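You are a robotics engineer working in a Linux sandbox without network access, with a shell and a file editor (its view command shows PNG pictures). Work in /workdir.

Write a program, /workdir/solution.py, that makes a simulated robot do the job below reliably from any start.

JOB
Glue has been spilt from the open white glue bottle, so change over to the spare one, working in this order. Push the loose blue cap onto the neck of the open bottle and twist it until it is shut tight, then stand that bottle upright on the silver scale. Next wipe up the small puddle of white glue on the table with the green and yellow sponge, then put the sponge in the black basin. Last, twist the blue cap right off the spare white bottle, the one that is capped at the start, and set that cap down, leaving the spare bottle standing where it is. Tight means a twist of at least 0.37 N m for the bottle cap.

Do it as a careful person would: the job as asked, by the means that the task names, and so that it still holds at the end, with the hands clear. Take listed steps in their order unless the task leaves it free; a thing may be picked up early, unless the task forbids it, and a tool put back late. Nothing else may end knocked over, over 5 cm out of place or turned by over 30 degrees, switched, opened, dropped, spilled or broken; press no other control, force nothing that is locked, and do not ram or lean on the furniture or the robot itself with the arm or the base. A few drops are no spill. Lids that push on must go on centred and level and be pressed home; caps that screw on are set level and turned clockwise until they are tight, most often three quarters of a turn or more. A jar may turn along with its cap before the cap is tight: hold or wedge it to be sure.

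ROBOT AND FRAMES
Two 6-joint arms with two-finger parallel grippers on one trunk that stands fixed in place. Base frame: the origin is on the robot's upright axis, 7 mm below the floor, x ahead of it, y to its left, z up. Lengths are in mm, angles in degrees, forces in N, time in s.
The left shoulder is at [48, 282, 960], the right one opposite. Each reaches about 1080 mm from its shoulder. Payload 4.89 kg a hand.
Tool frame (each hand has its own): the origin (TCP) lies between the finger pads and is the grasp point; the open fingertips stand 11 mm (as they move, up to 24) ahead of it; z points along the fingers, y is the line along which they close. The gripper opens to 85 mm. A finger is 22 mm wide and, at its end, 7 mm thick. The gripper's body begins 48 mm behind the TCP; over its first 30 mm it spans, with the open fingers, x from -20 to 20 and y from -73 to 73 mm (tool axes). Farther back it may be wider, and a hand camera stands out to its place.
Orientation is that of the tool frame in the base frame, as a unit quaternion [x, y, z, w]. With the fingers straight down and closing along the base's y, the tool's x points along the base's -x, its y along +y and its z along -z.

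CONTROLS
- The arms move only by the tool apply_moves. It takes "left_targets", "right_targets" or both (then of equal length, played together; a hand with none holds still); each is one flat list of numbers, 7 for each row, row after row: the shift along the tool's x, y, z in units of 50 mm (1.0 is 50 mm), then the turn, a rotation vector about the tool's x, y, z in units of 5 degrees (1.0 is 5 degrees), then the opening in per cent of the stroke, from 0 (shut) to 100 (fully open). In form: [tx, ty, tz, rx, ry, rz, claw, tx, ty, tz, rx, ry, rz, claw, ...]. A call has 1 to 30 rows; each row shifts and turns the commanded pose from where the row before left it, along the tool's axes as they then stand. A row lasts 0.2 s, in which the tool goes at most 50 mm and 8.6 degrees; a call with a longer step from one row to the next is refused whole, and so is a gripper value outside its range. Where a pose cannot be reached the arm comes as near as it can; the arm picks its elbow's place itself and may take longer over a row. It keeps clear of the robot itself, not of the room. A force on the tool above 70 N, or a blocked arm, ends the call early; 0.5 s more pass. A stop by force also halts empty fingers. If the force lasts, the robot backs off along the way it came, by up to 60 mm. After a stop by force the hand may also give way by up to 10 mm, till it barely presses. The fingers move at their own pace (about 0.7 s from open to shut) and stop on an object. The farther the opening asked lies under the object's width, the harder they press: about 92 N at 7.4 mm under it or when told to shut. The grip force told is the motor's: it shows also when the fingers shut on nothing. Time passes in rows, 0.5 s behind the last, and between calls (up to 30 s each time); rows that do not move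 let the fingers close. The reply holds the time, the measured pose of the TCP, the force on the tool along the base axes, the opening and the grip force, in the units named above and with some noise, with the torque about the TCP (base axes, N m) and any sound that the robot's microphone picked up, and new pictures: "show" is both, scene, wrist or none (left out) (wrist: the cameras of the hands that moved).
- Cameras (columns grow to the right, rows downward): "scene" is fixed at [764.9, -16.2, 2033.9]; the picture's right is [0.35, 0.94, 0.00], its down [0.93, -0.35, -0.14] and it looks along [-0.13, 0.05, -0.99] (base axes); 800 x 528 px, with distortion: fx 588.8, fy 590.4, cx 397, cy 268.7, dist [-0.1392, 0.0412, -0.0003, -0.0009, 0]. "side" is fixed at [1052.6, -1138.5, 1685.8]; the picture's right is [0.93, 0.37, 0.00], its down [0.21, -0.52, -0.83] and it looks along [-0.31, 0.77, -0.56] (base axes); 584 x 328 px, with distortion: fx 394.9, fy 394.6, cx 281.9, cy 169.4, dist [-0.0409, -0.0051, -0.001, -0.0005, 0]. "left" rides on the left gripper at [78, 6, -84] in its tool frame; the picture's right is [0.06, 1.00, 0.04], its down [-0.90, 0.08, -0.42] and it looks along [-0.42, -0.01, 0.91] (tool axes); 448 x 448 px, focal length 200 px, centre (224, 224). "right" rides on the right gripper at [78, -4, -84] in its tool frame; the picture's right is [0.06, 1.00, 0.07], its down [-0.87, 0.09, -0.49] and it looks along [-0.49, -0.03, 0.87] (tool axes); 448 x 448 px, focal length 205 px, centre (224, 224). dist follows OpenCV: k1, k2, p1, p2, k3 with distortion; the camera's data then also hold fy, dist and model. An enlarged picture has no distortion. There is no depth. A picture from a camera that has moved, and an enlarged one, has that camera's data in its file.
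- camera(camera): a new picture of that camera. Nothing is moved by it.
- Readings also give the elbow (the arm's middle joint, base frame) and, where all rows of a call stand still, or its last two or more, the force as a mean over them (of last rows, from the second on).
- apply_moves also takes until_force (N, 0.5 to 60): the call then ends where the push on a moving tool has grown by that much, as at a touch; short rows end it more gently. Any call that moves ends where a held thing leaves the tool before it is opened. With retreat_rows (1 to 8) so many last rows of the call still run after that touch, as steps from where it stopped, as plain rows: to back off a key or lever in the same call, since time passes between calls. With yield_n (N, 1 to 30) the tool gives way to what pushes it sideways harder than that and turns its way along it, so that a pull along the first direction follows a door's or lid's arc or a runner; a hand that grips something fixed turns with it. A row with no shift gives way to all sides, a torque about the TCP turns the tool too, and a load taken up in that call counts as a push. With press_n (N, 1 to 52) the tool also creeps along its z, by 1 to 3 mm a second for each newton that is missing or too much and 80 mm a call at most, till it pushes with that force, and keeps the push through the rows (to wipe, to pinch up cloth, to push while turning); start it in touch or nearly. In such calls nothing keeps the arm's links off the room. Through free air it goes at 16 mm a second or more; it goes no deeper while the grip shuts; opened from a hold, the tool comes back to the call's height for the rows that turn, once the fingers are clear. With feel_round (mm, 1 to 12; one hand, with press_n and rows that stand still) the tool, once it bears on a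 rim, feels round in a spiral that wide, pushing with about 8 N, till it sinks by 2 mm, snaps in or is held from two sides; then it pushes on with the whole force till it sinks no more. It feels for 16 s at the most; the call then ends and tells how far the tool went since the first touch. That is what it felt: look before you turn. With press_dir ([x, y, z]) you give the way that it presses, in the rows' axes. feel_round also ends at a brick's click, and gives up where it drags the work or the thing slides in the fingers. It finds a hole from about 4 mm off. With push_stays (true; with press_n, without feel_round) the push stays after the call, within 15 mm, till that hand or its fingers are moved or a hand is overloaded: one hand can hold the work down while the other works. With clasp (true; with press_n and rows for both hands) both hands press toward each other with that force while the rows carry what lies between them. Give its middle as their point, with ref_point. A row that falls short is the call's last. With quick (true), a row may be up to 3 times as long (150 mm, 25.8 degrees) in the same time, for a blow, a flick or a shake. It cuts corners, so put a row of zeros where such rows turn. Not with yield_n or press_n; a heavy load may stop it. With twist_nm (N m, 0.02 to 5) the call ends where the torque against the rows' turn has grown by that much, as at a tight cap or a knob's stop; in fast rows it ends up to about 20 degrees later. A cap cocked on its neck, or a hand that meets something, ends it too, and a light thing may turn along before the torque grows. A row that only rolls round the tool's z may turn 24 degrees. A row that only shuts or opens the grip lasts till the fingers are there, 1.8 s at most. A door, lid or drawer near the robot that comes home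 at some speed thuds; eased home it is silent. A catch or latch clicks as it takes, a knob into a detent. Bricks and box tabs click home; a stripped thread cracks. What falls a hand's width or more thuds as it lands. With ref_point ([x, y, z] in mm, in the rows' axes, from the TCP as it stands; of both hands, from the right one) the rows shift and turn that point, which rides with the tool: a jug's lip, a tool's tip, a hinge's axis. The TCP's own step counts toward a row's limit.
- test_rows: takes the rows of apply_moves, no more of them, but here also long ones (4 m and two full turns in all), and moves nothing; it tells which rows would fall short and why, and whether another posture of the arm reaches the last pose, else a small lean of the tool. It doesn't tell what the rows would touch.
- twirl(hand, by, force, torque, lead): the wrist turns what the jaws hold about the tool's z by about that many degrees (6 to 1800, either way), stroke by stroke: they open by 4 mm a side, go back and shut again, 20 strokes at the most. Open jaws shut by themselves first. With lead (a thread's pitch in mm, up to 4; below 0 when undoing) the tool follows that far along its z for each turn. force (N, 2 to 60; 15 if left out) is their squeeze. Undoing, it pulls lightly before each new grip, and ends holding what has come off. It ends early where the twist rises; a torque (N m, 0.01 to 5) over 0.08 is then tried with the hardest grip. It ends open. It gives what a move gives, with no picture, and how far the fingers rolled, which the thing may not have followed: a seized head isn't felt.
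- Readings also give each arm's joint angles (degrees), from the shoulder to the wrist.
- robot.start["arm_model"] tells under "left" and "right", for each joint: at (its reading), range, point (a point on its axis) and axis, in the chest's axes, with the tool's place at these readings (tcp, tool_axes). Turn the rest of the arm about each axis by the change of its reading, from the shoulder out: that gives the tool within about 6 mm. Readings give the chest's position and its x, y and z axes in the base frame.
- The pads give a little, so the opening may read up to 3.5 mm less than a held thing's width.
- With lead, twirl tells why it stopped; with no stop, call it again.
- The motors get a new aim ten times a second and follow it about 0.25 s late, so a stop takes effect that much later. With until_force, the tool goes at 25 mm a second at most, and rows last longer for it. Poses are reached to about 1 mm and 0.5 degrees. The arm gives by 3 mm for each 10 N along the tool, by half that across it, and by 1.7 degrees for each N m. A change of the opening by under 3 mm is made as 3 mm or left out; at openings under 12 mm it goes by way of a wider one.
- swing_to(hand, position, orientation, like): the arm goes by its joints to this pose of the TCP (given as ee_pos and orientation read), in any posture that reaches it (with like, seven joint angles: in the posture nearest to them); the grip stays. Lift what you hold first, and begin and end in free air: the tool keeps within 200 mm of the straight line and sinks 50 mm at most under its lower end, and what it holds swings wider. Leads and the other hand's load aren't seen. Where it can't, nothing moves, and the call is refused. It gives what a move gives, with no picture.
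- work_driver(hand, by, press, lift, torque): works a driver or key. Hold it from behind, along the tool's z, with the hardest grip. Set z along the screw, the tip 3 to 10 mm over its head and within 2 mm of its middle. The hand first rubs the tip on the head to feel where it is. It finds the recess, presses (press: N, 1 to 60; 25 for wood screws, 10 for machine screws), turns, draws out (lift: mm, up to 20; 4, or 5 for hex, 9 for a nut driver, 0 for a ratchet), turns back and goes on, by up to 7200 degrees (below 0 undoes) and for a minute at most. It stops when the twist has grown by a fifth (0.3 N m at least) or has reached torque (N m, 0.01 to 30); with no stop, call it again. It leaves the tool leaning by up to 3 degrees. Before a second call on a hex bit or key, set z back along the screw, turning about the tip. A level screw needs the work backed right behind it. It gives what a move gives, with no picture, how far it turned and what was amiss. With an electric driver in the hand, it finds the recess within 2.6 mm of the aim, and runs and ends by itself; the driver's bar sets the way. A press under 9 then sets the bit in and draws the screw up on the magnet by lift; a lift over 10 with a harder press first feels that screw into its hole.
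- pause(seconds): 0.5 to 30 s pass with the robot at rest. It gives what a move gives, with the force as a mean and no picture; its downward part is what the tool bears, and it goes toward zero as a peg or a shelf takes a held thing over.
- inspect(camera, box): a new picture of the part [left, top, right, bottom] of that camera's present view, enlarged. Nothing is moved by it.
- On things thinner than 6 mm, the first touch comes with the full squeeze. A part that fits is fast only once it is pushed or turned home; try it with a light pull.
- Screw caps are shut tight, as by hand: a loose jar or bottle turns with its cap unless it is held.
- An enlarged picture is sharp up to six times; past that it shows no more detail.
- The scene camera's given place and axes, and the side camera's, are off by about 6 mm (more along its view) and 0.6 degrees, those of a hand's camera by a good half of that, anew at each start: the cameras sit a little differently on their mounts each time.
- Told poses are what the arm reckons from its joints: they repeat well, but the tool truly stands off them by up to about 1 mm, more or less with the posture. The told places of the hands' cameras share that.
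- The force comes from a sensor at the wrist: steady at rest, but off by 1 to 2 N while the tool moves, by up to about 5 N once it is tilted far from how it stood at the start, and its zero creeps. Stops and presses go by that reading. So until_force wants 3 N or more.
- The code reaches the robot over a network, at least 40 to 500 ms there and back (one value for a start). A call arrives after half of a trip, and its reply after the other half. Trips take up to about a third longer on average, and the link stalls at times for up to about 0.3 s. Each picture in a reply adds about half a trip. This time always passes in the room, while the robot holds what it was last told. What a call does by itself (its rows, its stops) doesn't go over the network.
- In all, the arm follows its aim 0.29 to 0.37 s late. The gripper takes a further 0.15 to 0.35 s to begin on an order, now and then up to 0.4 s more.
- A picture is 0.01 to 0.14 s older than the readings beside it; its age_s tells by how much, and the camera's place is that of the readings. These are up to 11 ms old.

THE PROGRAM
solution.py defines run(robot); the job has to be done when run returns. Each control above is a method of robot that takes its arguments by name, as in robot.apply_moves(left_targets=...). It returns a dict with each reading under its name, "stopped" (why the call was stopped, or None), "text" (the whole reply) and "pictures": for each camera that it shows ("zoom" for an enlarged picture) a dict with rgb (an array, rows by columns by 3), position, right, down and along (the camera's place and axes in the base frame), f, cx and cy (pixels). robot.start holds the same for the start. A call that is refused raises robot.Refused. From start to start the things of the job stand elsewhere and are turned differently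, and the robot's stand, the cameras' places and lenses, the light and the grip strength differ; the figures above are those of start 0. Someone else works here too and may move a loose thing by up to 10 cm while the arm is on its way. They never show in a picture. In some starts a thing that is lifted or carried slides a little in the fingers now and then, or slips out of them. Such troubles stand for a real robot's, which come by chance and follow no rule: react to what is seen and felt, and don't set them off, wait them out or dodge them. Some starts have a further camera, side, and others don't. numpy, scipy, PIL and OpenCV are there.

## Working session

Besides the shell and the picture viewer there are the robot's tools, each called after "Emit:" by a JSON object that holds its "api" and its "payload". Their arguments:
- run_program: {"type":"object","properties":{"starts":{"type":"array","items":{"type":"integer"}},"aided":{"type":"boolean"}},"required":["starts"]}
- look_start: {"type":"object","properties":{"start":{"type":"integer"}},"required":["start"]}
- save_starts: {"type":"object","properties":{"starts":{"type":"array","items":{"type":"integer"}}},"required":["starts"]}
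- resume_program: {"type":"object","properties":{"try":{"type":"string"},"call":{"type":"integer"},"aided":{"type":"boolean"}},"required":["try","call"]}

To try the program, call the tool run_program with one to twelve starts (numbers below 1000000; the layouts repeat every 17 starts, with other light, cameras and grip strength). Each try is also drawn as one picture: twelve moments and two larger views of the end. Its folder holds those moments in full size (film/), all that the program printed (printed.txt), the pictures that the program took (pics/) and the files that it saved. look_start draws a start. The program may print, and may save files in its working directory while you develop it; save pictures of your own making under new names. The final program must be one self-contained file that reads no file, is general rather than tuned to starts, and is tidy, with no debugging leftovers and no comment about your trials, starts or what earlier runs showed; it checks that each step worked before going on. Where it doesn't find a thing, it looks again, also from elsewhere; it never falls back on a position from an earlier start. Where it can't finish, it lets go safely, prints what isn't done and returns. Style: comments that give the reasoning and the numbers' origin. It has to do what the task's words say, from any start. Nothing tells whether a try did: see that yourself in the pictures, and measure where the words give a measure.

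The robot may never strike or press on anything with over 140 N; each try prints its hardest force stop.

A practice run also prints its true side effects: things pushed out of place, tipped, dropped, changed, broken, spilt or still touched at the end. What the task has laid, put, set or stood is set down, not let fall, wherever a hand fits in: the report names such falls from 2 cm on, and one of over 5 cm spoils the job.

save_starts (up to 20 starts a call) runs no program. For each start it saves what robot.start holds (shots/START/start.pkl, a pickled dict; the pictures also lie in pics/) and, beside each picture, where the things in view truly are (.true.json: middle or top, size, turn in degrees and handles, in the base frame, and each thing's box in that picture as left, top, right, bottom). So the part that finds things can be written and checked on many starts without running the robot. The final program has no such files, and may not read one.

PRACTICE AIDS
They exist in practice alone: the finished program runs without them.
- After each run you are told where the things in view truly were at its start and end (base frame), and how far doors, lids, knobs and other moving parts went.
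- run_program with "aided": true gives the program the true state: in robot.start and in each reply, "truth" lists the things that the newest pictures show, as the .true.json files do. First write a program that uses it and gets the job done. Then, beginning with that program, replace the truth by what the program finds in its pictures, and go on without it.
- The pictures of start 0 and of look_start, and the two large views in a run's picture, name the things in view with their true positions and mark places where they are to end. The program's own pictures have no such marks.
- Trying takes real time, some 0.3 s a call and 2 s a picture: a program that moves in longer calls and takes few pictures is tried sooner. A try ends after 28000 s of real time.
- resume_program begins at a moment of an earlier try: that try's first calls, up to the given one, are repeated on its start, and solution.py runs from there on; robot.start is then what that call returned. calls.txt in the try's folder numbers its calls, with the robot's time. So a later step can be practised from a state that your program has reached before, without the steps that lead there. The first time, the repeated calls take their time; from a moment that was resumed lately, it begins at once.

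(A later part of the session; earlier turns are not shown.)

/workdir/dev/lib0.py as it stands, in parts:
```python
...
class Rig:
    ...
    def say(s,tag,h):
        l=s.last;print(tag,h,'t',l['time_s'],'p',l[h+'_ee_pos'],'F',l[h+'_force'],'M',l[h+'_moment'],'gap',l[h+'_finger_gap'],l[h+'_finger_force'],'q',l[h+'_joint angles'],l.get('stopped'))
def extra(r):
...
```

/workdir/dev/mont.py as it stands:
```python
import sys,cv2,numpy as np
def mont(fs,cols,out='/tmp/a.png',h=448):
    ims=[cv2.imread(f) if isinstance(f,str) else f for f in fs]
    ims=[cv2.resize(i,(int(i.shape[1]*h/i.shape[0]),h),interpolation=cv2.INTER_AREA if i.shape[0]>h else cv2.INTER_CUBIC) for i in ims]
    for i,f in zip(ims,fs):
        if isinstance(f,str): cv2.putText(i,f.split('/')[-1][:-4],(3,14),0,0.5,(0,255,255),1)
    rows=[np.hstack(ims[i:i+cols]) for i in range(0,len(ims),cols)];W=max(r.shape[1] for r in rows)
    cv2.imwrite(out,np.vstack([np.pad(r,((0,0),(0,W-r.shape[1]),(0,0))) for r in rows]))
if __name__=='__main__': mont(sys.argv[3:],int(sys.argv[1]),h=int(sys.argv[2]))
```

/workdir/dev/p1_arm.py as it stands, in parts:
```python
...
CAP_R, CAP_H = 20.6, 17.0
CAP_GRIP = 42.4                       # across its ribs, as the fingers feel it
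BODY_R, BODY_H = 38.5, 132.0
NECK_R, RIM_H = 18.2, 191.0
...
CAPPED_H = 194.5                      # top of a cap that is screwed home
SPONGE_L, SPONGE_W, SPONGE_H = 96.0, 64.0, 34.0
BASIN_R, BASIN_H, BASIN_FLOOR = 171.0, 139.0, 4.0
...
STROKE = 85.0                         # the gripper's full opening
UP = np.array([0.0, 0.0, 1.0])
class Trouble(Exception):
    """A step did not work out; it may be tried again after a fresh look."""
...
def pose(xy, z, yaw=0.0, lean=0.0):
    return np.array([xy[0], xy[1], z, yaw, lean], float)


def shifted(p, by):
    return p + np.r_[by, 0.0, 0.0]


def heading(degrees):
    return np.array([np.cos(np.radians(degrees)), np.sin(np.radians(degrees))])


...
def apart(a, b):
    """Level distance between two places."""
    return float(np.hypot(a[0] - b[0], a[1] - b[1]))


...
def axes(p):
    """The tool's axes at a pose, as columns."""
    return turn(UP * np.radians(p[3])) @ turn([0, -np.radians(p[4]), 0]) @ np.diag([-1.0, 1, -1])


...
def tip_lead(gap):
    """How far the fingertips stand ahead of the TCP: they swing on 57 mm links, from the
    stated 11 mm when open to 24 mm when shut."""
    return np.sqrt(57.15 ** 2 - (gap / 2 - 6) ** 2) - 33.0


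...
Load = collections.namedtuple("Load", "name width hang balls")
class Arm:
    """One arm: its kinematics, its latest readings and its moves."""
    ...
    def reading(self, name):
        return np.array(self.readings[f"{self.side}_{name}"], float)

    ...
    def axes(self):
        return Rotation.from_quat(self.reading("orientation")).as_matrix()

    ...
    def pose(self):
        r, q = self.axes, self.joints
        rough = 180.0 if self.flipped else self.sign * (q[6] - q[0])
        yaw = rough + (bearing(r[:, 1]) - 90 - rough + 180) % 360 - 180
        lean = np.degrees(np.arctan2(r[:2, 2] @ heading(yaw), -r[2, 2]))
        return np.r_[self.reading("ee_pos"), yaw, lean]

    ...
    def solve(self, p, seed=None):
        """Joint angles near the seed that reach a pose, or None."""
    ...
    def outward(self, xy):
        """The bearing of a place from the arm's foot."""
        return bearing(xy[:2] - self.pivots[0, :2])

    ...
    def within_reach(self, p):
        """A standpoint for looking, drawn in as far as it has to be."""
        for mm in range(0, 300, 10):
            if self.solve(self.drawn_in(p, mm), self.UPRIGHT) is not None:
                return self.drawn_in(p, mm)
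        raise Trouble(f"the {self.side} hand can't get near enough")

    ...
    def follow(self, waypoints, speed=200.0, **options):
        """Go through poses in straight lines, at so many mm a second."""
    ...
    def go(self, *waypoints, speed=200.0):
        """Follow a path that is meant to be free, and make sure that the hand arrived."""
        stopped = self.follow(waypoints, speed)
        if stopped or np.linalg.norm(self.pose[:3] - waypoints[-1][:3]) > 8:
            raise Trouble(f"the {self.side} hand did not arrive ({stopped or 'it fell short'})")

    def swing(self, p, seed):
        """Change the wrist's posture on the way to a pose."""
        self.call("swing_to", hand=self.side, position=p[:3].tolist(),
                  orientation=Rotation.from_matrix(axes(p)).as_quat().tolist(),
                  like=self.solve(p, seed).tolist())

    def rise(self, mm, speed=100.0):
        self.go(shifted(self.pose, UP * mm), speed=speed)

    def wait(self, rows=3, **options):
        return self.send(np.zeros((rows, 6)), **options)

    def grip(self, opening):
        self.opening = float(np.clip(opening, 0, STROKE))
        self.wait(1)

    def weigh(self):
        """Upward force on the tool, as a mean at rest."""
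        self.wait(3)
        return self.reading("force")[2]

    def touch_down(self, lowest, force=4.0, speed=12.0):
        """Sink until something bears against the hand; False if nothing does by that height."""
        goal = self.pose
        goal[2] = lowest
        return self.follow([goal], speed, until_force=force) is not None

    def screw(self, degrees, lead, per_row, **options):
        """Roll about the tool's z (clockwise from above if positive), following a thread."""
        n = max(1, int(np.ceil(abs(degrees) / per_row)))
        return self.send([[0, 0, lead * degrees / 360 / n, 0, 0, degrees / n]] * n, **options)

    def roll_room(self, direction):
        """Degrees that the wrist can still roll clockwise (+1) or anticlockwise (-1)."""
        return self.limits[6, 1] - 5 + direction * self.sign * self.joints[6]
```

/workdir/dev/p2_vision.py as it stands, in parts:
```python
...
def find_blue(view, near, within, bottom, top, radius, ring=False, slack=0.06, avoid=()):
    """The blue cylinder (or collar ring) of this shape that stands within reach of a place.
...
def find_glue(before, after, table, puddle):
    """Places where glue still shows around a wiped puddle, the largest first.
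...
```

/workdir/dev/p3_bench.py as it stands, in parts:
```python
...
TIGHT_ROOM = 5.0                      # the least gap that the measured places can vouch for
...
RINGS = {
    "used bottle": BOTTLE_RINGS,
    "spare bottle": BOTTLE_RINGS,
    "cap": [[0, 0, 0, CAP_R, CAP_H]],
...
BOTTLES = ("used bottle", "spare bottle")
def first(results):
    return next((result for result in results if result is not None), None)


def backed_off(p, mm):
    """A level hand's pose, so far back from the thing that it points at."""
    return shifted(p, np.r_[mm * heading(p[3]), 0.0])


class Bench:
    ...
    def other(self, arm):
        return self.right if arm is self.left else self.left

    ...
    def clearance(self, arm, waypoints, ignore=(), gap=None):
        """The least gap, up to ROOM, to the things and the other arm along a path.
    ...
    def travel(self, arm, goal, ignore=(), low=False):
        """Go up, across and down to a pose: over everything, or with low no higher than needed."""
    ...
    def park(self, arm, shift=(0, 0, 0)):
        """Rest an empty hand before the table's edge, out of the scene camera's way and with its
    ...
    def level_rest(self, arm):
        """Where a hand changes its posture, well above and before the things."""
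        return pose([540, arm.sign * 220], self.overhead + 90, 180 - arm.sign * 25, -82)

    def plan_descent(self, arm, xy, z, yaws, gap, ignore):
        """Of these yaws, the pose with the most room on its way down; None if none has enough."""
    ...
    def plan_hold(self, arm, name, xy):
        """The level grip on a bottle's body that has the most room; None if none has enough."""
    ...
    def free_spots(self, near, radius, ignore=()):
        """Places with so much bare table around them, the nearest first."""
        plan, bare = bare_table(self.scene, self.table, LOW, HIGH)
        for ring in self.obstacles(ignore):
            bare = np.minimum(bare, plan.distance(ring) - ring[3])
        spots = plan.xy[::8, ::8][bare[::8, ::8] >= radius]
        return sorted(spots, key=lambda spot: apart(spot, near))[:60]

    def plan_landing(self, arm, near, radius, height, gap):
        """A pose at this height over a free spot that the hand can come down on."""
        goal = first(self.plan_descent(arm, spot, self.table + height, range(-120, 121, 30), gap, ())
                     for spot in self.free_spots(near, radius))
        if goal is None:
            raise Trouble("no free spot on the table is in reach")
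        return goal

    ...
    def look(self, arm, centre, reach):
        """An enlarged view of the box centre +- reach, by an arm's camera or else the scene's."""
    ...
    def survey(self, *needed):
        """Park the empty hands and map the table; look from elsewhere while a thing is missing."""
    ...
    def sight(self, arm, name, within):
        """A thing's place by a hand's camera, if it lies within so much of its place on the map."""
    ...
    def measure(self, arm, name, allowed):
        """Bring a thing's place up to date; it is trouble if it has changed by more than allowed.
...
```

```bash
cd /workdir && cat > dev/p4_job.py <<'E'


# ---------------------------------------------------------------------------------------------
# The job

TIGHT = 0.6                           # twist at the wrist: the 0.37 asked for, with a good margin
LEAD = 4.0                            # the thread's rise in one turn
TRIES = 5                             # for each step, with a fresh look between


class Job:
    def __init__(self, robot):
        self.bench = Bench(robot)
        self.left, self.right = self.bench.arms
        self.wiped = False

    # Taking hold and letting go

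    def approach(self, arm, name, z, gap, yaws=range(-120, 121, 15)):
        """Come down around a thing with open fingers, looking again on the way."""
        bench = self.bench
        xy = bench.places[name]
        bench.travel(arm, arm.within_reach(pose(xy, bench.overhead + 10, arm.outward(xy))))
        bench.measure(arm, name, 30)
        place = np.r_[bench.places[name], 0.0]
        goal = bench.plan_descent(arm, place, z, np.array(yaws) + place[2], gap, [name])
        if goal is None:
            raise Trouble(f"there is no room to grip the {name}")
        arm.grip(gap)
        bench.travel(arm, shifted(goal, UP * 45), [name])
        bench.measure(arm, name, 10)
        goal[:2] = bench.places[name][:2]
        arm.go(shifted(goal, UP * 25))
        if arm.touch_down(z, force=6, speed=25):
            raise Trouble(f"the fingers met something on their way around the {name}")

    def grip_cap(self, arm, name):
        """Shut the fingers on a cap, with the hardest grip: in a softer one it can tip."""
        arm.grip(0)
        if abs(arm.gap - CAP_GRIP * self.bench.size) > 3:
            raise Trouble(f"the fingers missed the {name}")

    def cap_load(self, arm, underside):
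        hang, size = arm.pose[2] - underside, self.bench.size
        return Load("cap", arm.gap, hang, [[0, 0, hang - CAP_H * size, CAP_R * size + 2]])

    def bottle_load(self, arm, name):
        hang, size = arm.pose[2] - self.bench.ground(arm.pose), self.bench.size
        balls = [[0, 0, hang - height * size, BODY_R * size] for height in (40, 70, 100, 130)]
        balls += [[*(heading(a) * (BODY_R * size - 8)), hang - 10, 12] for a in range(0, 360, 45)]
        return Load(name, arm.gap, hang, balls)

    def cap_level(self, top):
        """The TCP's height at which the fingertips end 3 mm above the rim of a cap."""
        size = self.bench.size
        return top - CAP_H * size + 3 + tip_lead(CAP_GRIP * size)

    def check_load(self, arm):
        """Fingers that lose a hard thing close further; those that lose a soft one go slack."""
        if arm.gap < arm.load.width - 4 or arm.reading("finger_force") < 2:
            name, arm.load = arm.load.name, None
            raise Trouble(f"the {name} slipped out of the fingers")

    def lift(self, arm, load, mm):
        arm.load = load
        arm.rise(mm, speed=60)
        self.check_load(arm)

    def carry(self, arm, xy, yaw):
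        """Bring the load, no higher than it has to go, to just above a place."""
        self.bench.travel(arm, pose(xy, self.bench.ground(xy) + arm.load.hang + 15, yaw), low=True)
        self.check_load(arm)

    def set_down(self, arm):
        """Lower the load until it rests, then let go and rise clear of it."""
        load, bench = arm.load, self.bench
        if not arm.touch_down(bench.ground(arm.pose) + load.hang - 12):
            raise Trouble(f"nothing took the {load.name}'s weight")
        bench.places[load.name] = arm.pose[[0, 1, 3] if load.name == "sponge" else [0, 1]]
        arm.load = None
        arm.grip(STROKE if load.name == "sponge" else load.width + 20)
        arm.rise(50)

    def recover(self):
        """Set down what is carried, let go of what is held, and draw the hands back."""
        bench = self.bench
        for arm in sorted(bench.arms, key=lambda arm: (arm.load is not None, arm.flipped)):
            try:
                if arm.load:
                    self.check_load(arm)
                    self.put_aside(arm)
                elif arm.flipped:
                    self.release_bottle(arm)
                elif arm.pose[2] < bench.overhead - 10:
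                    arm.grip(max(arm.opening, arm.gap + 20 * (arm.reading("finger_force") > 2)))
                    arm.rise(40)
            except (Trouble, bench.robot.Refused) as trouble:
                print(f"  while letting go: {trouble}")

    def put_aside(self, arm):
        """Set the load down on the nearest free spot."""
        radius = {"cap": 42, "sponge": 62}.get(arm.load.name, 55)
        goal = self.bench.plan_landing(arm, arm.pose, radius, arm.load.hang, arm.load.width + 20)
        self.carry(arm, goal, goal[3])
        self.set_down(arm)

    # One hand holds a bottle while the other turns its cap

    def wound(self, arm, xy, z, direction):
        """The pose from which the wrist can roll farthest clockwise (+1) or anticlockwise (-1)."""
        p = pose(xy, z)
        q = arm.solve(p, arm.UPRIGHT)
        if q is None:
            raise Trouble(f"the {arm.side} hand can't reach over the bottle")
        p[3] = direction * (arm.limits[6, 1] - 10) - arm.sign * q[6]
        return p

    def can_work(self, turner, name, xy):
        bench = self.bench
        return (turner.solve(pose(xy, bench.overhead + 20), turner.UPRIGHT) is not None
                and bench.plan_hold(bench.other(turner), name, xy) is not None)

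    def hold_bottle(self, turner, name, direction):
        """Grip a bottle's body with the other hand, guided by the camera of the one above it."""
        bench, holder = self.bench, self.bench.other(turner)
        bench.travel(turner, self.wound(turner, bench.places[name], bench.overhead + 15, direction))
        if turner.load:
            self.check_load(turner)
        bench.measure(turner, name, 30)
        goal = bench.plan_hold(holder, name, bench.places[name])
        if goal is None:
            raise Trouble(f"there is no room to hold the {name}")
        holder.grip(STROKE)
        bench.travel(holder, backed_off(goal, 110))
        # The open fingers pass the bottle by only 4 mm a side, so the aim is checked on the way.
        for back in (55, 3):
            bench.measure(turner, name, 6)
            goal[:2] = bench.places[name]
            holder.go(backed_off(goal, back), speed=80)
        bench.measure(turner, name, 8)
        # 25 N on the body resist about twice the twist needed, and don't crush it.
        width = 2 * BODY_R * bench.size
        for under in (8, 11, 14):
            holder.grip(width - under)
            if holder.reading("finger_force") > 25:
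                return bench.measure(turner, name, 10)
        raise Trouble(f"the {holder.side} hand has no hold on the {name}")

    def release_bottle(self, holder):
        holder.grip(STROKE)
        if holder.pose[2] < self.bench.overhead - 10:
            nearest = min(apart(holder.pose, self.bench.places[name]) for name in BOTTLES)
            holder.go(backed_off(holder.pose, max(110 - nearest, 0)), speed=100)
        self.bench.park(holder)

    def seat_cap(self, arm, name):
        """Push the carried cap over the neck until it rests on the thread."""
        bench, size = self.bench, self.bench.size
        # The fingers centre the cap between them, but not across.
        bottom = arm.pose[2] - arm.load.hang
        view = bench.look(arm, [*arm.pose[:2], bottom + 8], (35, 35, 15))
        found = find_blue(view, arm.pose, 12, bottom, bottom + CAP_H * size, CAP_R * size)
        across = heading(arm.pose[3])
        offset = across * ((found[0][:2] - arm.pose[:2]) @ across if found else 0.0)
        on_rim = bench.ground(bench.places[name]) + RIM_H * size + arm.load.hang
        arm.go(pose(bench.places[name] - offset, on_rim + 15, arm.pose[3]), speed=100)
        self.check_load(arm)
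        # A cap that goes over the neck sinks 10 mm below the rim; one that rides on it doesn't.
        touched = arm.touch_down(on_rim - 20, force=5)
        for push in (12, 25, 45):
            if arm.pose[2] > on_rim - 6 * size:
                arm.wait(3, press_n=push, feel_round=5)
        if not touched or arm.pose[2] > on_rim - 6 * size:
            arm.rise(40)
            raise Trouble("the cap would not go onto the neck")
        arm.load, bench.capped[name] = None, True
        del bench.places["cap"]

    def regrip(self, arm, direction):
        """Take a cap afresh with the wrist wound back."""
        arm.grip(arm.gap + 14)
        arm.screw(-direction * (arm.roll_room(-direction) - 5), 0, 20)
        self.grip_cap(arm, "cap")

    def tighten(self, arm):
        """Screw a seated cap home, until the wrist bears the full twist while at rest."""
        holder, turned = self.bench.other(arm), 0.0
        zero = arm.reading("moment")[2]
        while turned < 1080:
            if arm.roll_room(1) < 20:
                self.regrip(arm, 1)
            # The twist climbs by 0.23 N m a degree at the end, and a stop takes a third of a
            # second. So slow down well before the three quarters of a turn that threads have.
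            stroke, per_row = (230 - turned, 8) if turned < 200 else (45, 1.5)
            before = arm.pose[3]
            stopped = arm.screw(min(stroke, arm.roll_room(1) - 15), LEAD, per_row,
                                press_n=8, twist_nm=0.3)
            turned += max(before - arm.pose[3], 10)
            if stopped or arm.reading("moment")[2] - zero > 0.25:
                if turned < 90:
                    raise Trouble("the cap jammed at the start of its thread")
                for _ in range(10):
                    arm.screw(1, LEAD, 1)
                    if arm.reading("moment")[2] - zero > TIGHT:
                        return
                turned += 100
                holder.grip(max(holder.opening - 3, holder.gap - 8))      # the bottle turns along
        raise Trouble("the cap does not get tight")

    def unscrew(self, arm, name):
        """Twist a held bottle's cap off and lift it clear."""
        bench, size = self.bench, self.bench.size
        top = bench.ground(bench.places[name]) + CAPPED_H * size
        arm.grip(CAP_GRIP * size + 20)
        arm.go(pose(bench.places[name], self.cap_level(top) + 25, arm.pose[3]))
        if arm.touch_down(self.cap_level(top), force=6, speed=25):
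            raise Trouble("the fingers met something on their way around the cap")
        self.grip_cap(arm, "cap")
        load = self.cap_load(arm, top - CAP_H * size)
        for _ in range(4):
            arm.screw(-20, LEAD, 2)
            arm.screw(-arm.roll_room(-1), LEAD, 8)
            # A cap that is still in its thread answers a light pull within a few mm.
            low = arm.pose
            if not arm.follow([shifted(low, UP * 14)], 15, until_force=8):
                bench.capped[name] = False
                return self.lift(arm, load, 15)
            arm.go(low)
            holder = bench.other(arm)
            holder.grip(max(holder.opening - 3, holder.gap - 8))
            self.regrip(arm, -1)
        raise Trouble(f"the cap does not come off the {name}")

    # The steps

    def shut_bottle(self):
        bench, arm, name = self.bench, self.left, "used bottle"
        bench.survey(name)
        if bench.capped[name]:
            # A cap that is on but not known to be tight may be cocked: it goes on afresh.
            self.take_cap_off(arm, name)
        if "cap" not in bench.places:
            bench.survey(name, "cap")
        if not self.can_work(arm, name, bench.places[name]):
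            self.make_room(arm, name)
        self.right.swing(bench.level_rest(self.right), arm.FLIPPED)
        self.pick_cap(arm)
        self.hold_bottle(arm, name, 1)
        self.seat_cap(arm, name)
        self.tighten(arm)
        arm.grip(arm.gap + 20)
        arm.rise(50)
        bench.measure(arm, name, 8)               # the outline fits only a level cap that is home
        self.release_bottle(self.right)

    def pick_cap(self, arm):
        bench, size = self.bench, self.bench.size
        ground = bench.ground(bench.places["cap"])
        self.approach(arm, "cap", self.cap_level(ground + CAP_H * size), CAP_GRIP * size + 18)
        bench.measure(arm, "cap", 4)
        self.grip_cap(arm, "cap")
        self.lift(arm, self.cap_load(arm, ground), 30)

    def pick_bottle(self, arm, name):
        """Take a bottle by its cap or, if it is open, by the neck."""
        bench, size = self.bench, self.bench.size
        top = bench.ground(bench.places[name]) + CAPPED_H * size
        self.approach(arm, name, self.cap_level(top), CAP_GRIP * size + 25)
        bench.measure(arm, name, 4)
        empty = arm.weigh()
        arm.grip(0 if bench.capped[name] else 2 * NECK_R * size - 5)
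        self.lift(arm, self.bottle_load(arm, name), 12)
        if arm.weigh() > empty - 1:               # a bottle of glue weighs some 3 to 4 N
            arm.load = None
            raise Trouble(f"the {name} did not come up with the hand")

    def make_room(self, arm, name):
        """Stand the open bottle where both hands can get at it."""
        bench = self.bench
        spot = first(xy for xy in bench.free_spots((680, 100), 55, [name])
                     if self.can_work(arm, name, xy))
        if spot is None:
            raise Trouble(f"there is no place where both hands reach the {name}")
        self.pick_bottle(arm, name)
        self.carry(arm, spot, arm.pose[3])
        self.set_down(arm)

    def pan(self):
        """The middle of the scale's pan: the display takes up the first 38 mm of its length."""
        scale = self.bench.places["scale"]
        return scale[:2] + 19 * self.bench.size * heading(scale[2])

    def weigh_bottle(self):
        bench, arm, name = self.bench, self.left, "used bottle"
        bench.survey(name, "scale")
        if apart(bench.places[name], self.pan()) > 30:
            self.pick_bottle(arm, name)
            self.carry(arm, self.pan(), arm.pose[3])
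            seen = bench.sight(arm, "scale", 125)
            if seen is not None and apart(seen, bench.places["scale"]) > 15:
                bench.places["scale"] = seen
                self.carry(arm, self.pan(), arm.pose[3])
            self.set_down(arm)
            bench.measure(arm, name, 10)          # its cap is seen at a standing bottle's height

    def pick_sponge(self, arm):
        bench, size = self.bench, self.bench.size
        # The fingertips stay half way up its sides, well above the glue.
        squeezed = 0.65 * SPONGE_W * size
        hang = tip_lead(squeezed) + 0.4 * SPONGE_H * size
        self.approach(arm, "sponge", bench.ground(bench.places["sponge"]) + hang,
                      min(STROKE, SPONGE_W * size + 20), (-180, 0, 180))
        bench.measure(arm, "sponge", 12)
        arm.grip(squeezed)
        balls = [[x * size, y * size, hang - 17 * size, 19 * size]
                 for x in (-34, 0, 34) for y in (-18, 18)]
        self.lift(arm, Load("sponge", arm.gap, hang + 3, balls), 20)

    def wipe(self, arm, middle, reaches):
        """Sweep inward from both sides, so that no ridge of glue is pushed out, then rub."""
        bench = self.bench
        z = bench.table + arm.load.hang

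        def track(yaw, mm):
            return pose(middle + heading(yaw + 90) * mm * bench.size, z, yaw)

        def room(yaw):
            return bench.clearance(arm, [track(yaw, -reaches[0]), track(yaw, reaches[0])], ["puddle"])

        # Strokes along the table's edge (yaw 0) are preferred: they can't run over it.
        yaw = max(range(-120, 121, 10), key=lambda yaw: room(yaw) - abs(yaw) / 30)
        if room(yaw) < TIGHT_ROOM:
            raise Trouble("there is no room to wipe")
        strokes = [([side * reach, 0], 20) for reach in reaches for side in (1, -1)]
        rub = 0.75 * reaches[0]
        for marks, speed in strokes + [([0, rub, -rub, rub, -rub, 0], 45)]:
            bench.travel(arm, shifted(track(yaw, marks[0]), UP * 16), ["puddle"], low=True)
            self.check_load(arm)
            arm.go(shifted(track(yaw, marks[0]), UP * 3), speed=40)
            arm.wait(6, press_n=8)
            level = arm.pose[2] - z
            if arm.follow([shifted(track(yaw, mm), UP * level) for mm in marks[1:]], speed, press_n=8):
                raise Trouble("the wiping was stopped")
            arm.rise(18)

    def clean_up(self):
        bench, arm = self.bench, self.right
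        bench.survey("sponge", "basin")
        if self.wiped and bench.ground(bench.places["sponge"]) > bench.table:
            return
        self.pick_sponge(arm)
        if not self.wiped:
            puddle, aside = bench.places["puddle"], arm.pose
            box = [*puddle, bench.table], (120, 120, 0)
            before = bench.look(self.left, *box)
            self.wipe(arm, puddle, (60, 35, 35))
            for _ in range(3):
                bench.travel(arm, aside, ["puddle"], low=True)
                left = find_glue(before, bench.look(self.left, *box), bench.table, puddle)
                if not left:
                    break
                self.wipe(arm, left[0], (35,))
            self.wiped = True
        basin = bench.places["basin"]
        rim = bench.table + BASIN_H * bench.size
        bench.travel(arm, pose(basin, rim + arm.load.hang + 30, arm.outward(basin)), low=True)
        bench.measure(arm, "basin", 130)
        self.carry(arm, bench.places["basin"], arm.pose[3])
        self.set_down(arm)
        bench.measure(arm, "sponge", 40)

    def take_cap_off(self, arm, name):
        bench, holder = self.bench, self.bench.other(arm)
        holder.swing(bench.level_rest(holder), holder.FLIPPED)
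        self.hold_bottle(arm, name, -1)
        self.unscrew(arm, name)
        self.release_bottle(holder)
        self.put_aside(arm)
        bench.measure(arm, "cap", 15)

    def open_spare(self):
        bench, name = self.bench, "spare bottle"
        bench.survey(name)
        if bench.capped[name]:
            arm = first(arm for arm in (self.right, self.left)
                        if self.can_work(arm, name, bench.places[name]))
            if arm is None:
                raise Trouble(f"the two hands can't both reach the {name}")
            self.take_cap_off(arm, name)
        bench.survey(*BOTTLES, "cap")
        if bench.capped[name]:
            raise Trouble(f"the {name} still has its cap on")


def run(robot):
    job = Job(robot)
    steps = [("find the things", job.bench.gauge),
             ("cap the open bottle", job.shut_bottle),
             ("stand it on the scale", job.weigh_bottle),
             ("wipe up the glue and put the sponge in the basin", job.clean_up),
             ("take the spare bottle's cap off and set it down", job.open_spare)]
    for number, (title, step) in enumerate(steps):
        for _ in range(TRIES):
            try:
                step()
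                print(f"Done: {title}")
                break
            except (Trouble, robot.Refused) as trouble:
                print(f"Trying to {title}: {trouble}")
                job.recover()
        else:
            print("Not done: " + "; ".join(title for title, _ in steps[number:]))
            return
E
cat > dev/p9_dev.py <<'E'

# ---- dev tracing (not in the final file)
import time as _t, traceback as _tb, json as _json
np.set_printoptions(precision=1,suppress=True,linewidth=250)
_log=open('log.txt','w');_depth=[0];_st={'n':0,'pic':0}
def _f(x):
    if isinstance(x,Arm): return x.side[0].upper()
    if isinstance(x,Load): return f'{x.name} w{x.width:.1f} h{x.hang:.1f}'
    if isinstance(x,(float,np.floating)): return f'{x:.1f}'
    if isinstance(x,np.ndarray): return str(x) if x.size<9 else f'<{len(x)}>'
    if isinstance(x,(list,tuple)): return '('+','.join(_f(y) for y in x[:8])+')'
    if isinstance(x,Camera): return 'v'
    return str(x)
def LOG(*a): _log.write(' '*_depth[0]+' '.join(str(x) for x in a)+'\n');_log.flush()
def _wrap(cls,name,after=None):
    fn=getattr(cls,name) if cls else globals()[name]
    def w(*a,**k):
        LOG(f"[{_st['n']}]",name,*[_f(x) for x in a[1 if cls else 0:]],*[f'{q}={_f(v)}' for q,v in k.items()]);_depth[0]+=1
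        try:
            r=fn(*a,**k)
            if r is not None: LOG('->',_f(r))
            if after: LOG('=',after(*a))
            return r
        except Exception as e: LOG('!!',repr(e));raise
        finally: _depth[0]-=1
    if cls: setattr(cls,name,w)
    else: globals()[name]=w
_as=lambda a,*_:f"p{a.pose} F{a.reading('force')} Mz {a.reading('moment')[2]} gap {a.gap} ff {a.reading('finger_force')} t {a.readings['time_s']}"
for _n in 'grip touch_down screw weigh swing'.split(): _wrap(Arm,_n,_as)
for _n in 'travel plan_hold plan_landing sight'.split(): _wrap(Bench,_n)
for _n in 'survey gauge circle'.split(): _wrap(Bench,_n,lambda b,*_:f"z{b.table:.1f} s{b.size:.3f} "+' '.join(f'{k}{v}' for k,v in b.places.items())+f' {list(b.capped.values())} L{b.left.mount_error} R{b.right.mount_error} S{b.scene_error[:2]}')
for _n in [n for n in vars(Job) if not n.startswith('_') and n not in('cap_level','pan','check_load','wound','cap_load','bottle_load')]: _wrap(Job,_n)
_wrap(None,'find_glue')
_call=Arm.call
def _c(self,control,**k):
    r=_call(self,control,**k);_st['n']+=1
    ex=[l for l in r['text'].split('\n') if l and not l.startswith(('left_','right_','chest','time_s'))]
    if control=='inspect':
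        p=r['pictures']['zoom'];tag=f"z{_st['n']:03d}_{k['camera']}";LOG('pic',tag)
        cv2.imwrite(tag+'.png',p['rgb'][...,::-1]);d={q:np.asarray(v).tolist() for q,v in p.items() if q!='rgb'}
        b=_st['bench'];a={'left':b.left,'right':b.right}.get(k['camera'])
        d.update(table=b.table,size=b.size,err=(a.mount_error if a else b.scene_error).tolist(),places={q:np.asarray(v).tolist() for q,v in b.places.items()})
        if a: d.update(tcp=a.pose.tolist(),R=a.axes.tolist())
        _json.dump(d,open(tag+'.json','w'))
        for t in r.get('truth') or []:
            if t['name'] in('glue bottle','bottle cap','sponge'): LOG('   truth',t['name'],t.get('centre'),t.get('yaw'),t.get('tilt'))
    else:
        ex=[l for l in ex if not l.startswith(('force is the mean','the force'))]
        if ex: LOG('  say:',' | '.join(ex)[:200])
    return r
Arm.call=_c
_bi=Bench.__init__
def _b(self,robot): _st['bench']=self;_bi(self,robot)
Bench.__init__=_b
_run=run
def run(robot):
    try: _run(robot)
    except Exception: print(_tb.format_exc()[-900:])
    print('t',_st['bench'].left.readings['time_s'],'calls',_st['n'],'cpu %.0f'%_t.process_time())
E
cat > dev/mk.sh <<'E'
#!/bin/sh
# mk.sh [final]
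cd /workdir/dev
if [ "$1" = final ]; then cat p1_arm.py p2_vision.py p3_bench.py p4_job.py > ../solution.py; else cat p1_arm.py p2_vision.py p3_bench.py p4_job.py p9_dev.py > ../solution.py; fi
python3 -m py_compile ../solution.py && wc -l ../solution.py
E
chmod +x dev/mk.sh; dev/mk.sh
```

```text
1407 ../solution.py
```

Emit:
{"api": "run_program", "payload": {"starts": [0], "aided": true}}

```text
start 0: the program ran to its end; ended at 438 s after 246 calls; force stops 0; side effects: none; picture: runs/013_start0/film.png
truly, at the start (base frame, mm): glue bottle middle [795.0, 79.0, 918.0], turned 118.0 degrees; kitchen scale pan top [757.0, 370.0, 842.0], turned -83.0 degrees; sponge middle [667.0, -118.0, 839.0]; black basin top [729.0, -420.0, 826.0], turned -79.0 degrees; glue bottle middle [800.0, -118.0, 918.0], turned 16.0 degrees; kitchen scale tare button middle [654.0, 298.0, 843.0], slid to -0.0 (shut 0.0, open 2.0); bottle cap middle [643.0, 183.0, 831.0], turned -142.0 degrees
truly, at the end (base frame, mm): glue bottle middle [757.0, 375.0, 938.0], turned 116.0 degrees; kitchen scale pan top [757.0, 370.0, 842.0], turned -83.0 degrees; sponge middle [689.0, 116.0, 839.0]; black basin top [729.0, -420.0, 826.0], turned -79.0 degrees; glue bottle middle [800.0, -118.0, 918.0], turned 16.0 degrees; kitchen scale tare button middle [654.0, 298.0, 843.0], slid to -0.0 (shut 0.0, open 2.0); tuck flap middle [805.0, 271.0, 823.0], turned to -0.0 degrees (shut 0.0, open 90.0); kitchen scale middle [738.0, 368.0, 832.0], turned -83.0 degrees; lid panel middle [858.0, 306.0, 823.0], turned to 0.3 degrees (shut 0.0, open -90.0); tuck flap middle [889.0, -50.0, 834.0], turned to 0.0 degrees (shut 0.0, open 90.0); bottle cap middle [800.0, -118.0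, 1008.0], turned 16.0 degrees; tuck flap middle [893.0, -53.0, 836.0], turned to 0.0 degrees (shut 0.0, open 90.0); bottle cap middle [756.0, 375.0, 1028.0], turned 112.0 degrees; outer dust flap middle [973.0, 171.0, 824.0], turned to 0.0 degrees (shut 0.0, open 90.0); lid panel middle [953.0, -47.0, 834.0], turned to 0.2 degrees (shut 0.0, open -90.0); lid panel middle [957.0, -50.0, 836.0], turned to 0.1 degrees (shut 0.0, open -90.0)
truly, parts that move: kitchen scale tare button slides from 0 (shut) to 2 (open) mm: -0 at the start, -0 to -0 on the way, -0 at the end; tuck flap turns from 0 (shut) to 90 (open) degrees: 0 at the start, 0 to 0 on the way, -0 at the end; tuck flap turns from 0 (shut) to 90 (open) degrees: 0 at the start, 0 to 0 on the way, 0 at the end; tuck flap turns from 0 (shut) to 90 (open) degrees: 0 at the start, 0 to 0 on the way, 0 at the end; lid panel turns from 0 (shut) to -90 (open) degrees: 0.3 at the start, 0.3 to 0.3 on the way, 0.3 at the end; outer dust flap turns from 0 (shut) to 90 (open) degrees: 0 at the start, 0 to 0 on the way, 0 at the end; lid panel turns from 0 (shut) to -90 (open) degrees: 0.2 at the start, 0.2 to 0.2 on the way, 0.2 at the end; lid panel turns from 0 (shut) to -90 (open) degrees: 0.1 at the start, 0.1 to 0.1 on the way, 0.1 at the end
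solution.py:566: RuntimeWarning: overflow encountered in divide
  closed += np.clip((drop - 0.008) / 0.016, 0, 1) / 16  # the table's grain is below this
Done: find the things
Done: cap the open bottle
Done: stand it on the scale
Trying to wipe up the glue and put the sponge in the basin: the basin is not where it was
Trying to wipe up the glue and put the sponge in the basin: the basin is not where it was
Trying to wipe up the glue and put the sponge in the basin: the basin is not where it was
Trying to wipe up the glue and put the sponge in the basin: the basin is not where it was
Trying to wipe up the glue and put the sponge in the basin: the basin is not where it was
Not done: wipe up the glue and put the sponge in the basin; take the spare bottle's cap off and set it down
t 438.1 calls 246 cpu 18
```

```bash
cd /workdir/runs/013_start0 && awk '/recover/{exit} {print}' log.txt | grep -v 'truth' | cut -c1-230 | grep -v '^ *\[[0-9]*\] grip\|pic z' | head -170
```

```text
[0] gauge
 [0] survey used bottle spare bottle cap sponge puddle basin scale
    say: left joints allow a turn about the tool's z of: [140.0, -200.0]
    say: right joints allow a turn about the tool's z of: [200.0, -140.0]
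  = z825.0 s1.007 scale[745.4 368.8   8. ] basin[ 740. -420.] sponge[ 674.9 -119.1    2.6] cap[641.1 181.5] puddle[684.   2.] spare bottle[ 795.2 -120.1] used bottle[801.  76.] [False, True] L[0. 0. 0. 0. 0. 0.] R[0. 0. 0. 0. 0. 0
 [5] circle L used bottle 30
  [5] travel L [ 742.   103.4 1110.9  -24.9    0. ] low=False
     say: left joints allow a turn about the tool's z of: [160.0, -180.0]
  [7] travel L [ 777.1   81.1 1075.9   65.1    0. ] low=True
     say: left joints allow a turn about the tool's z of: [250.0, -90.0]
  [9] travel L [ 785.4   79.9 1075.9 -114.9    0. ] low=True
     say: left joints allow a turn about the tool's z of: [70.0, -270.0]
     say: left joints allow a turn about the tool's z of: [70.0, -270.0]
  [12] travel L [ 778.3   89.6 1070.9  -24.9    0. ] low=True
     say: left joints allow a turn about the tool's z of: [160.0, -180.0]
  -> [0.5 1. ]
  = z825.0 s1.007 scale[745.4 368.8   8. ] basin[ 740. -420.] sponge[ 674.9 -119.1    2.6] cap[641.1 181.5] puddle[684.   2.] spare bottle[ 795.2 -120.1] used bottle[795.5  78.6] [False, True] L[-3.2  4.1  0.  -0.3 -0.  -0.2] R[0.
 [14] travel L [ 480.  300. 1200.  -25.   25.]
    say: left joints allow a turn about the tool's z of: [140.0, -200.0]
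 [16] survey used bottle spare bottle cap sponge puddle basin scale
  = z827.3 s0.997 scale[738.5 372.    8. ] basin[ 735. -415.] sponge[ 669.6 -115.5    2.5] cap[645.3 185. ] puddle[684.   4.] spare bottle[ 800.3 -116.1] used bottle[795.  79.] [False, True] L[-3.2  4.1  0.  -0.3 -0.  -0.2] R[0. 0
 [19] plan_landing L [645.3 185. ] 35 49.0 20
  -> [706.  214.  876.3 -30.    0. ]
    say: left joints allow a turn about the tool's z of: [140.0, -200.0]
  = p[ 481.1  300.3 1201.3  -25.1   24.8] F[-1.6  1.  -0.3] Mz -0.01 gap 20.4 ff 0.1 t 32.3
 [20] travel L [706.  214.  876.3 -30.    0. ]
    say: left joints allow a turn about the tool's z of: [150.0, -190.0]
 [21] touch_down 831.3 force=5 speed=10
    say: left joints allow a turn about the tool's z of: [150.0, -190.0] | stopped in row 18 (left hand): the force on the tool changed by as much as was asked; the commanded pose now lies on the row's line, a
  -> True
  = p[706.1 214.1 846.1 -30.1   0.1] F[-0.6  1.1  0.4] Mz 0.0 gap 20.4 ff 0.0 t 40.5
   say: left joints allow a turn about the tool's z of: [150.0, -190.0]
 [23] travel L [ 480.  300. 1200.  -25.   25.]
    say: left joints allow a turn about the tool's z of: [140.0, -200.0]
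 [24] circle R spare bottle 0.7
  [24] travel R [ 740.2 -140.8 1106.    22.3    0. ] low=False
     say: right joints allow a turn about the tool's z of: [180.0, -160.0]
  [26] travel R [ 788.7 -122.2 1071.   112.3    0. ] low=True
     say: right joints allow a turn about the tool's z of: [270.0, -70.0]
  [28] travel R [ 785.5 -121.7 1071.   -67.7    0. ] low=True
     say: right joints allow a turn about the tool's z of: [90.0, -250.0]
     say: right joints allow a turn about the tool's z of: [90.0, -250.0]
  [31] travel R [ 787.5 -124.8 1066.    22.3    0. ] low=True
     say: right joints allow a turn about the tool's z of: [180.0, -160.0]
  -> [0.2 1. ]
  = z822.1 s0.997 scale[738.5 372.    8. ] basin[ 735. -415.] sponge[ 669.6 -115.5    2.5] cap[645.3 185. ] puddle[684.   4.] spare bottle[ 800.1 -117.7] used bottle[795.  79.] [False, True] L[-3.2  4.1  5.2 -0.3 -0.  -0.2] R[-0.3
 = z822.1 s0.997 scale[738.5 372.    8. ] basin[ 735. -415.] sponge[ 669.6 -115.5    2.5] cap[645.3 185. ] puddle[684.   4.] spare bottle[ 800.1 -117.7] used bottle[795.  79.] [False, True] L[-3.2  4.1  5.2 -0.3 -0.  -0.2] R[-0.3 
[33] shut_bottle
 [33] survey used bottle
  [33] travel R [ 480. -300. 1200.   25.   25.]
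     say: right joints allow a turn about the tool's z of: [200.0, -140.0]
  = z822.1 s0.997 scale[738.5 374.    8. ] basin[ 737.5 -417.5] sponge[ 669.1 -115.9    2.5] cap[641.5 185.4] puddle[684.   4.] spare bottle[ 800.5 -116.6] used bottle[795.  79.] [False, True] L[-3.2  4.1  5.2 -0.3 -0.  -0.2] R[-0
 [37] can_work L used bottle [795.  79.]
  [37] plan_hold R used bottle [795.  79.]
   -> [795.   79.  921.8 215.  -82. ]
  -> True
 [37] swing [ 540. -220. 1171.  205.  -82.] (5,-5,0,110,5,-75,0)
  = p[ 540.1 -219.7 1170.8  204.9  -82.2] F[-1.2 -1.  -1.2] Mz 0.12 gap 85.3 ff 0.1 t 73.4
 [38] pick_cap L
  [38] approach L cap 847.2 60.3
   [38] travel L [ 641.5  185.4 1091.   -22.     0. ]
      say: left joints allow a turn about the tool's z of: [160.0, -180.0]
   [39] sight L cap 20
    -> [642.9 184. ]
      say: left joints allow a turn about the tool's z of: [160.0, -180.0]
    = p[ 641.4  185.3 1090.4  -22.     0.1] F[-0.4  0.2  0.2] Mz -0.01 gap 60.5 ff 0.1 t 77.7
   [41] travel L [642.9 184.  892.2 -15.    0. ] (cap)
      say: left joints allow a turn about the tool's z of: [170.0, -180.0]
   [42] sight L cap 20
    -> [642.6 183.5]
     say: left joints allow a turn about the tool's z of: [170.0, -180.0]
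   [44] touch_down 847.2 force=6 speed=25
      say: left joints allow a turn about the tool's z of: [170.0, -180.0]
    -> False
    = p[642.5 183.8 847.4 -14.9  -0.1] F[-2.  -0.2  0.9] Mz 0.01 gap 60.5 ff 0.0 t 83.4
  [45] sight L cap 20
   -> [641.9 183.2]
      say: left joints allow a turn about the tool's z of: [170.0, -180.0]
    = p[642.5 183.8 847.6 -14.9  -0.1] F[-2.1  0.   1. ] Mz 0.0 gap 42.0 ff 89.3 t 85.8
  [47] lift L cap w42.0 h25.5 30
     say: left joints allow a turn about the tool's z of: [170.0, -180.0]
 [48] hold_bottle L used bottle 1
  [48] travel L [ 795.    79.  1096.   149.6    0. ]
     say: left joints allow a turn about the tool's z of: [300.0, -50.0]
     say: left joints allow a turn about the tool's z of: [340.0, -10.0]
  [50] sight L used bottle 20
   -> [795.5  78.7]
  [51] plan_hold R used bottle [795.5  78.7]
   -> [795.5  78.7 921.8 215.  -82. ]
     say: right joints allow a turn about the tool's z of: [180.0, -170.0]
   = p[ 540.1 -219.6 1171.   204.9  -82.2] F[-1.4 -1.5 -1.1] Mz 0.16 gap 85.3 ff 0.1 t 97.2
  [52] travel R [705.4  15.6 921.8 215.  -82. ]
     say: right joints allow a turn about the tool's z of: [170.0, -170.0]
  [53] sight L used bottle 20
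   -> [795.6  78.7]
    say: right joints allow a turn about the tool's z of: [170.0, -170.0]
  [55] sight L used bottle 20
   -> [795.8  78.6]
    say: right joints allow a turn about the tool's z of: [170.0, -170.0]
  [57] sight L used bottle 20
   -> [795.6  78.6]
     say: right joints allow a turn about the tool's z of: [170.0, -170.0]
   = p[793.   76.8 922.2 215.1 -82. ] F[-2.6 -1.3 -1. ] Mz -0.01 gap 72.9 ff 41.3 t 106.5
  [59] sight L used bottle 20
   -> [796.   78.9]
 [60] seat_cap L used bottle
    say: left joints allow a turn about the tool's z of: [340.0, -10.0]
  [62] touch_down 1018.1 force=5
     say: left joints allow a turn about the tool's z of: [340.0, -10.0] | stopped in row 9 (left hand): the force on the tool changed by as much as was asked; the commanded pose now lies on the row's line, as 
   -> True
   = p[ 794.9   79.2 1038.4  149.3   -0.3] F[-0.9  0.6  0.5] Mz 0.01 gap 42.0 ff 89.5 t 110.4
    say: left joints allow a turn about the tool's z of: [340.0, -10.0] | the left tool went since the first touch: [1.8, -0.4, -10.1] | stopped in row 3 (left hand): it sank and bears again, or is held from t
 [64] tighten L
  [64] screw 230.0 4.0 8 press_n=8 twist_nm=0.3
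     say: left joints allow a turn about the tool's z of: [110.0, -240.0]
   = p[ 796.4   79.3 1025.5  -80.    -0. ] F[-4.7  2.1  8. ] Mz 0.01 gap 42.0 ff 89.3 t 122.0
  [65] screw 45 4.0 1.5 press_n=8 twist_nm=0.3
     say: left joints allow a turn about the tool's z of: [70.0, -280.0] | stopped in row 30 (left hand): the torque grew by the amount asked; the commanded pose is now the measured one
   -> stopped in row 30 (left hand): the torque grew by the amount asked; the commanded pose is now the measured one
   = p[ 796.5   79.5 1024.9 -120.8    0.1] F[-1.7  0.7  1.3] Mz 0.02 gap 42.0 ff 89.2 t 128.4
  [66] screw 1 4.0 1
     say: left joints allow a turn about the tool's z of: [60.0, -280.0]
   = p[ 796.6   79.3 1024.9 -121.6    0.1] F[-0.4 -0.2 -0.3] Mz 0.38 gap 42.0 ff 89.5 t 129.4
  [67] screw 1 4.0 1
     say: left joints allow a turn about the tool's z of: [60.0, -280.0]
   = p[ 796.7   79.2 1024.9 -122.4    0.1] F[-0.7 -0.4 -0.3] Mz 0.72 gap 42.0 ff 89.2 t 130.4
    say: left joints allow a turn about the tool's z of: [60.0, -280.0]
  = p[ 796.7   79.1 1024.9 -123.     0.1] F[-1.   0.5  0.1] Mz -0.01 gap 62.4 ff 0.0 t 131.9
   say: left joints allow a turn about the tool's z of: [60.0, -280.0]
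 [70] sight L used bottle 20
  -> [796.1  78.8]
 [71] release_bottle R
     say: right joints allow a turn about the tool's z of: [170.0, -170.0]
   = p[793.   76.9 922.  214.5 -82. ] F[-1.4 -0.8 -1. ] Mz 0.03 gap 85.3 ff 0.0 t 134.7
    say: right joints allow a turn about the tool's z of: [170.0, -170.0]
  [73] travel R [ 540. -220. 1171.  205.  -82.]
     say: right joints allow a turn about the tool's z of: [180.0, -170.0]
  [74] swing [ 480. -300. 1200.   25.   25.] (10,0,0,85,85,90,10)
   = p[ 480.2 -300.2 1200.4   24.9   24.9] F[-0.4  0.4 -0.2] Mz -0.04 gap 85.3 ff 0.1 t 143.8
[75] weigh_bottle
 [75] survey used bottle scale
  [75] travel L [ 480.  300. 1200.  -25.   25.]
     say: left joints allow a turn about the tool's z of: [140.0, -200.0]
  = z822.1 s0.997 scale[738.5 372.    8. ] basin[ 737.5 -417.5] sponge[ 669.1 -115.9    2.5] puddle[684.   4.] spare bottle[ 800.5 -116.6] used bottle[797.2  79.2] [True, True] L[-3.2  4.1  5.2 -0.3 -0.  -0.2] R[-0.3 -0.3  3.3 -0.
 [79] pick_bottle L used bottle
  [79] approach L used bottle 1024.2 67.3
   [79] travel L [ 797.2   79.2 1091.   -24.8    0. ]
      say: left joints allow a turn about the tool's z of: [160.0, -180.0]
   [80] sight L used bottle 20
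    -> [796.1  79.2]
      say: left joints allow a turn about the tool's z of: [160.0, -180.0]
    = p[ 797.5   79.4 1091.   -24.7   -0.1] F[-0.6  0.3 -0.6] Mz 0.0 gap 67.6 ff 0.0 t 154.6
   [82] travel L [ 796.1   79.2 1069.2  -30.     0. ] (used bottle)
      say: left joints allow a turn about the tool's z of: [160.0, -190.0]
   [83] sight L used bottle 20
    -> [795.9  79. ]
     say: left joints allow a turn about the tool's z of: [160.0, -190.0]
   [85] touch_down 1024.2 force=6 speed=25
      say: left joints allow a turn about the tool's z of: [160.0, -190.0]
    -> False
    = p[ 796.3   78.8 1023.9  -30.     0.3] F[-0.8  0.7  0.1] Mz 0.0 gap 67.6 ff 0.1 t 159.2
  [86] sight L used bottle 20
   -> [795.2  78.8]
  [87] weigh
     say: left joints allow a turn about the tool's z of: [160.0, -190.0]
   -> 0.2
   = p[ 796.3   78.8 1023.8  -30.     0.3] F[-0.7  0.3  0.2] Mz 0.0 gap 67.6 ff 0.1 t 160.6
     say: left joints allow a turn about the tool's z of: [160.0, -190.0]
   = p[ 796.3   78.9 1024.   -30.     0.3] F[-0.6  0.8  0.2] Mz 0.0 gap 42.4 ff 87.6 t 163.0
  [89] lift L used bottle w42.4 h201.9 12
```

```bash
cd /workdir && python3 - <<'E'
p=open('dev/p9_dev.py').read()
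p=p.replace("ex=[l for l in ex if not l.startswith(('force is the mean','the force'))]","ex=[l.split('; the commanded')[0] for l in ex if 'joints allow' not in l]")
open('dev/p9_dev.py','w').write(p)
E
cd runs/013_start0 && awk '/lift L used/{f=1} /recover/{exit} f{print}' log.txt | grep -v 'truth\|joints allow' | cut -c1-170 | grep -v '^ *\[[0-9]*\] grip' | head -120
```

```text
  [89] lift L used bottle w42.4 h201.9 12
  [90] weigh
   -> -3.9
   = p[ 796.6   79.  1035.7  -30.     0.1] F[-1.3  0.2 -3.9] Mz -0.01 gap 42.4 ff 87.5 t 165.2
 [91] carry L [757.3 374.7] -30.0
  [91] travel L [ 757.3  374.7 1058.9  -30.     0. ] low=True
 [92] sight L scale 125
  pic z093_left
  -> [739.5 369.1   6. ]
 [93] set_down L
  [93] touch_down 1031.9
   -> True
   = p[ 757.8  375.1 1044.1  -30.     0.1] F[-0.9 -0.1 -2.1] Mz -0.01 gap 42.4 ff 87.6 t 172.2
   = p[ 757.8  375.2 1044.1  -30.     0.1] F[-1.2 -0.1  0.4] Mz -0.01 gap 62.8 ff 0.0 t 173.5
 [96] sight L used bottle 20
  pic z097_left
  -> [756.  374.7]
[97] clean_up
 [97] survey sponge basin
  [97] travel L [ 480.  300. 1200.  -25.   25.]
  pic z099_scene
  pic z100_left
  pic z101_right
  = z822.1 s0.997 scale[738.5 374.    8. ] basin[ 737.5 -417.5] sponge[ 669.2 -115.9    2.3] puddle[684.   4.] spare bottle[ 800.5 -116.6] used bottle[756.  374.7] [True,
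 [101] pick_sponge R
  [101] approach R sponge 857.9 83.8 (-180,0,180)
   [101] travel R [ 669.2 -115.9 1091.    26.5    0. ]
   [102] sight R sponge 20
    pic z103_right
    -> [ 667.8 -118.     3. ]
    = p[ 668.6 -116.3 1091.    26.3    0. ] F[0.2 0.4 0.4] Mz 0.0 gap 85.3 ff 0.0 t 183.0
   [104] travel R [ 667.8 -118.   902.9    3.     0. ] (sponge)
   [105] sight R sponge 20
    pic z106_right
    -> [ 666.7 -118.     3.1]
   [107] touch_down 857.9 force=6 speed=25
    -> False
    = p[ 666.4 -118.7  857.1    3.1    0. ] F[0.4 0.3 0.3] Mz 0.0 gap 85.3 ff 0.1 t 189.3
  [108] sight R sponge 20
   pic z109_right
   -> [ 665.9 -117.7    3.2]
   = p[ 667.1 -118.4  860.7    3.1    0.2] F[-0.6  0.1  6.3] Mz -0.01 gap 40.7 ff 9.8 t 191.1
  [110] lift R sponge w40.7 h38.8 20
 pic z112_left
 [112] wipe R [684.   4.] (60,35,35)
  [112] travel R [684.   63.8 876.9   0.    0. ] (puddle) low=True
  [117] travel R [684.  -55.8 876.9   0.    0. ] (puddle) low=True
  [122] travel R [684.   38.9 876.9   0.    0. ] (puddle) low=True
  [127] travel R [684.  -30.9 876.9   0.    0. ] (puddle) low=True
  [132] travel R [684.   38.9 876.9   0.    0. ] (puddle) low=True
  [137] travel R [684.  -30.9 876.9   0.    0. ] (puddle) low=True
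  [142] travel R [684.    4.  876.9   0.    0. ] (puddle) low=True
 [148] travel R [ 667.3 -118.4  877.     3.1   -0. ] (puddle) low=True
 pic z150_left
 [150] find_glue v v 822.1 [684.   4.]
  -> ()
 [150] travel R [ 737.5 -417.5 1029.5    0.2    0. ] low=True
 [151] sight R basin 20
  pic z152_right
 [152] sight R basin 125
  pic z153_right
 !! Trouble('the basin is not where it was')
```

```bash
cd /workdir/runs/013_start0 && python3 ../../dev/mont.py 4 380 z062_left.png z093_left.png z109_right.png z112_left.png z150_left.png z152_right.png z153_right.png z051_left.png
```

```text
[ WARN:0@0.005] global loadsave.cpp:275 findDecoder imread_('z062_left.png'): can't open/read file: check file path/integrity
Traceback (most recent call last):
  File "/workdir/runs/013_start0/../../dev/mont.py", line 9, in <module>
    if __name__=='__main__': mont(sys.argv[3:],int(sys.argv[1]),h=int(sys.argv[2]))
                             ~~~~^^^^^^^^^^^^^^^^^^^^^^^^^^^^^^^^^^^^^^^^^^^^^^^^^^
  File "/workdir/runs/013_start0/../../dev/mont.py", line 4, in mont
    ims=[cv2.resize(i,(int(i.shape[1]*h/i.shape[0]),h),interpolation=cv2.INTER_AREA if i.shape[0]>h else cv2.INTER_CUBIC) for i in ims]
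                           ^^^^^^^
AttributeError: 'NoneType' object has no attribute 'shape'
```

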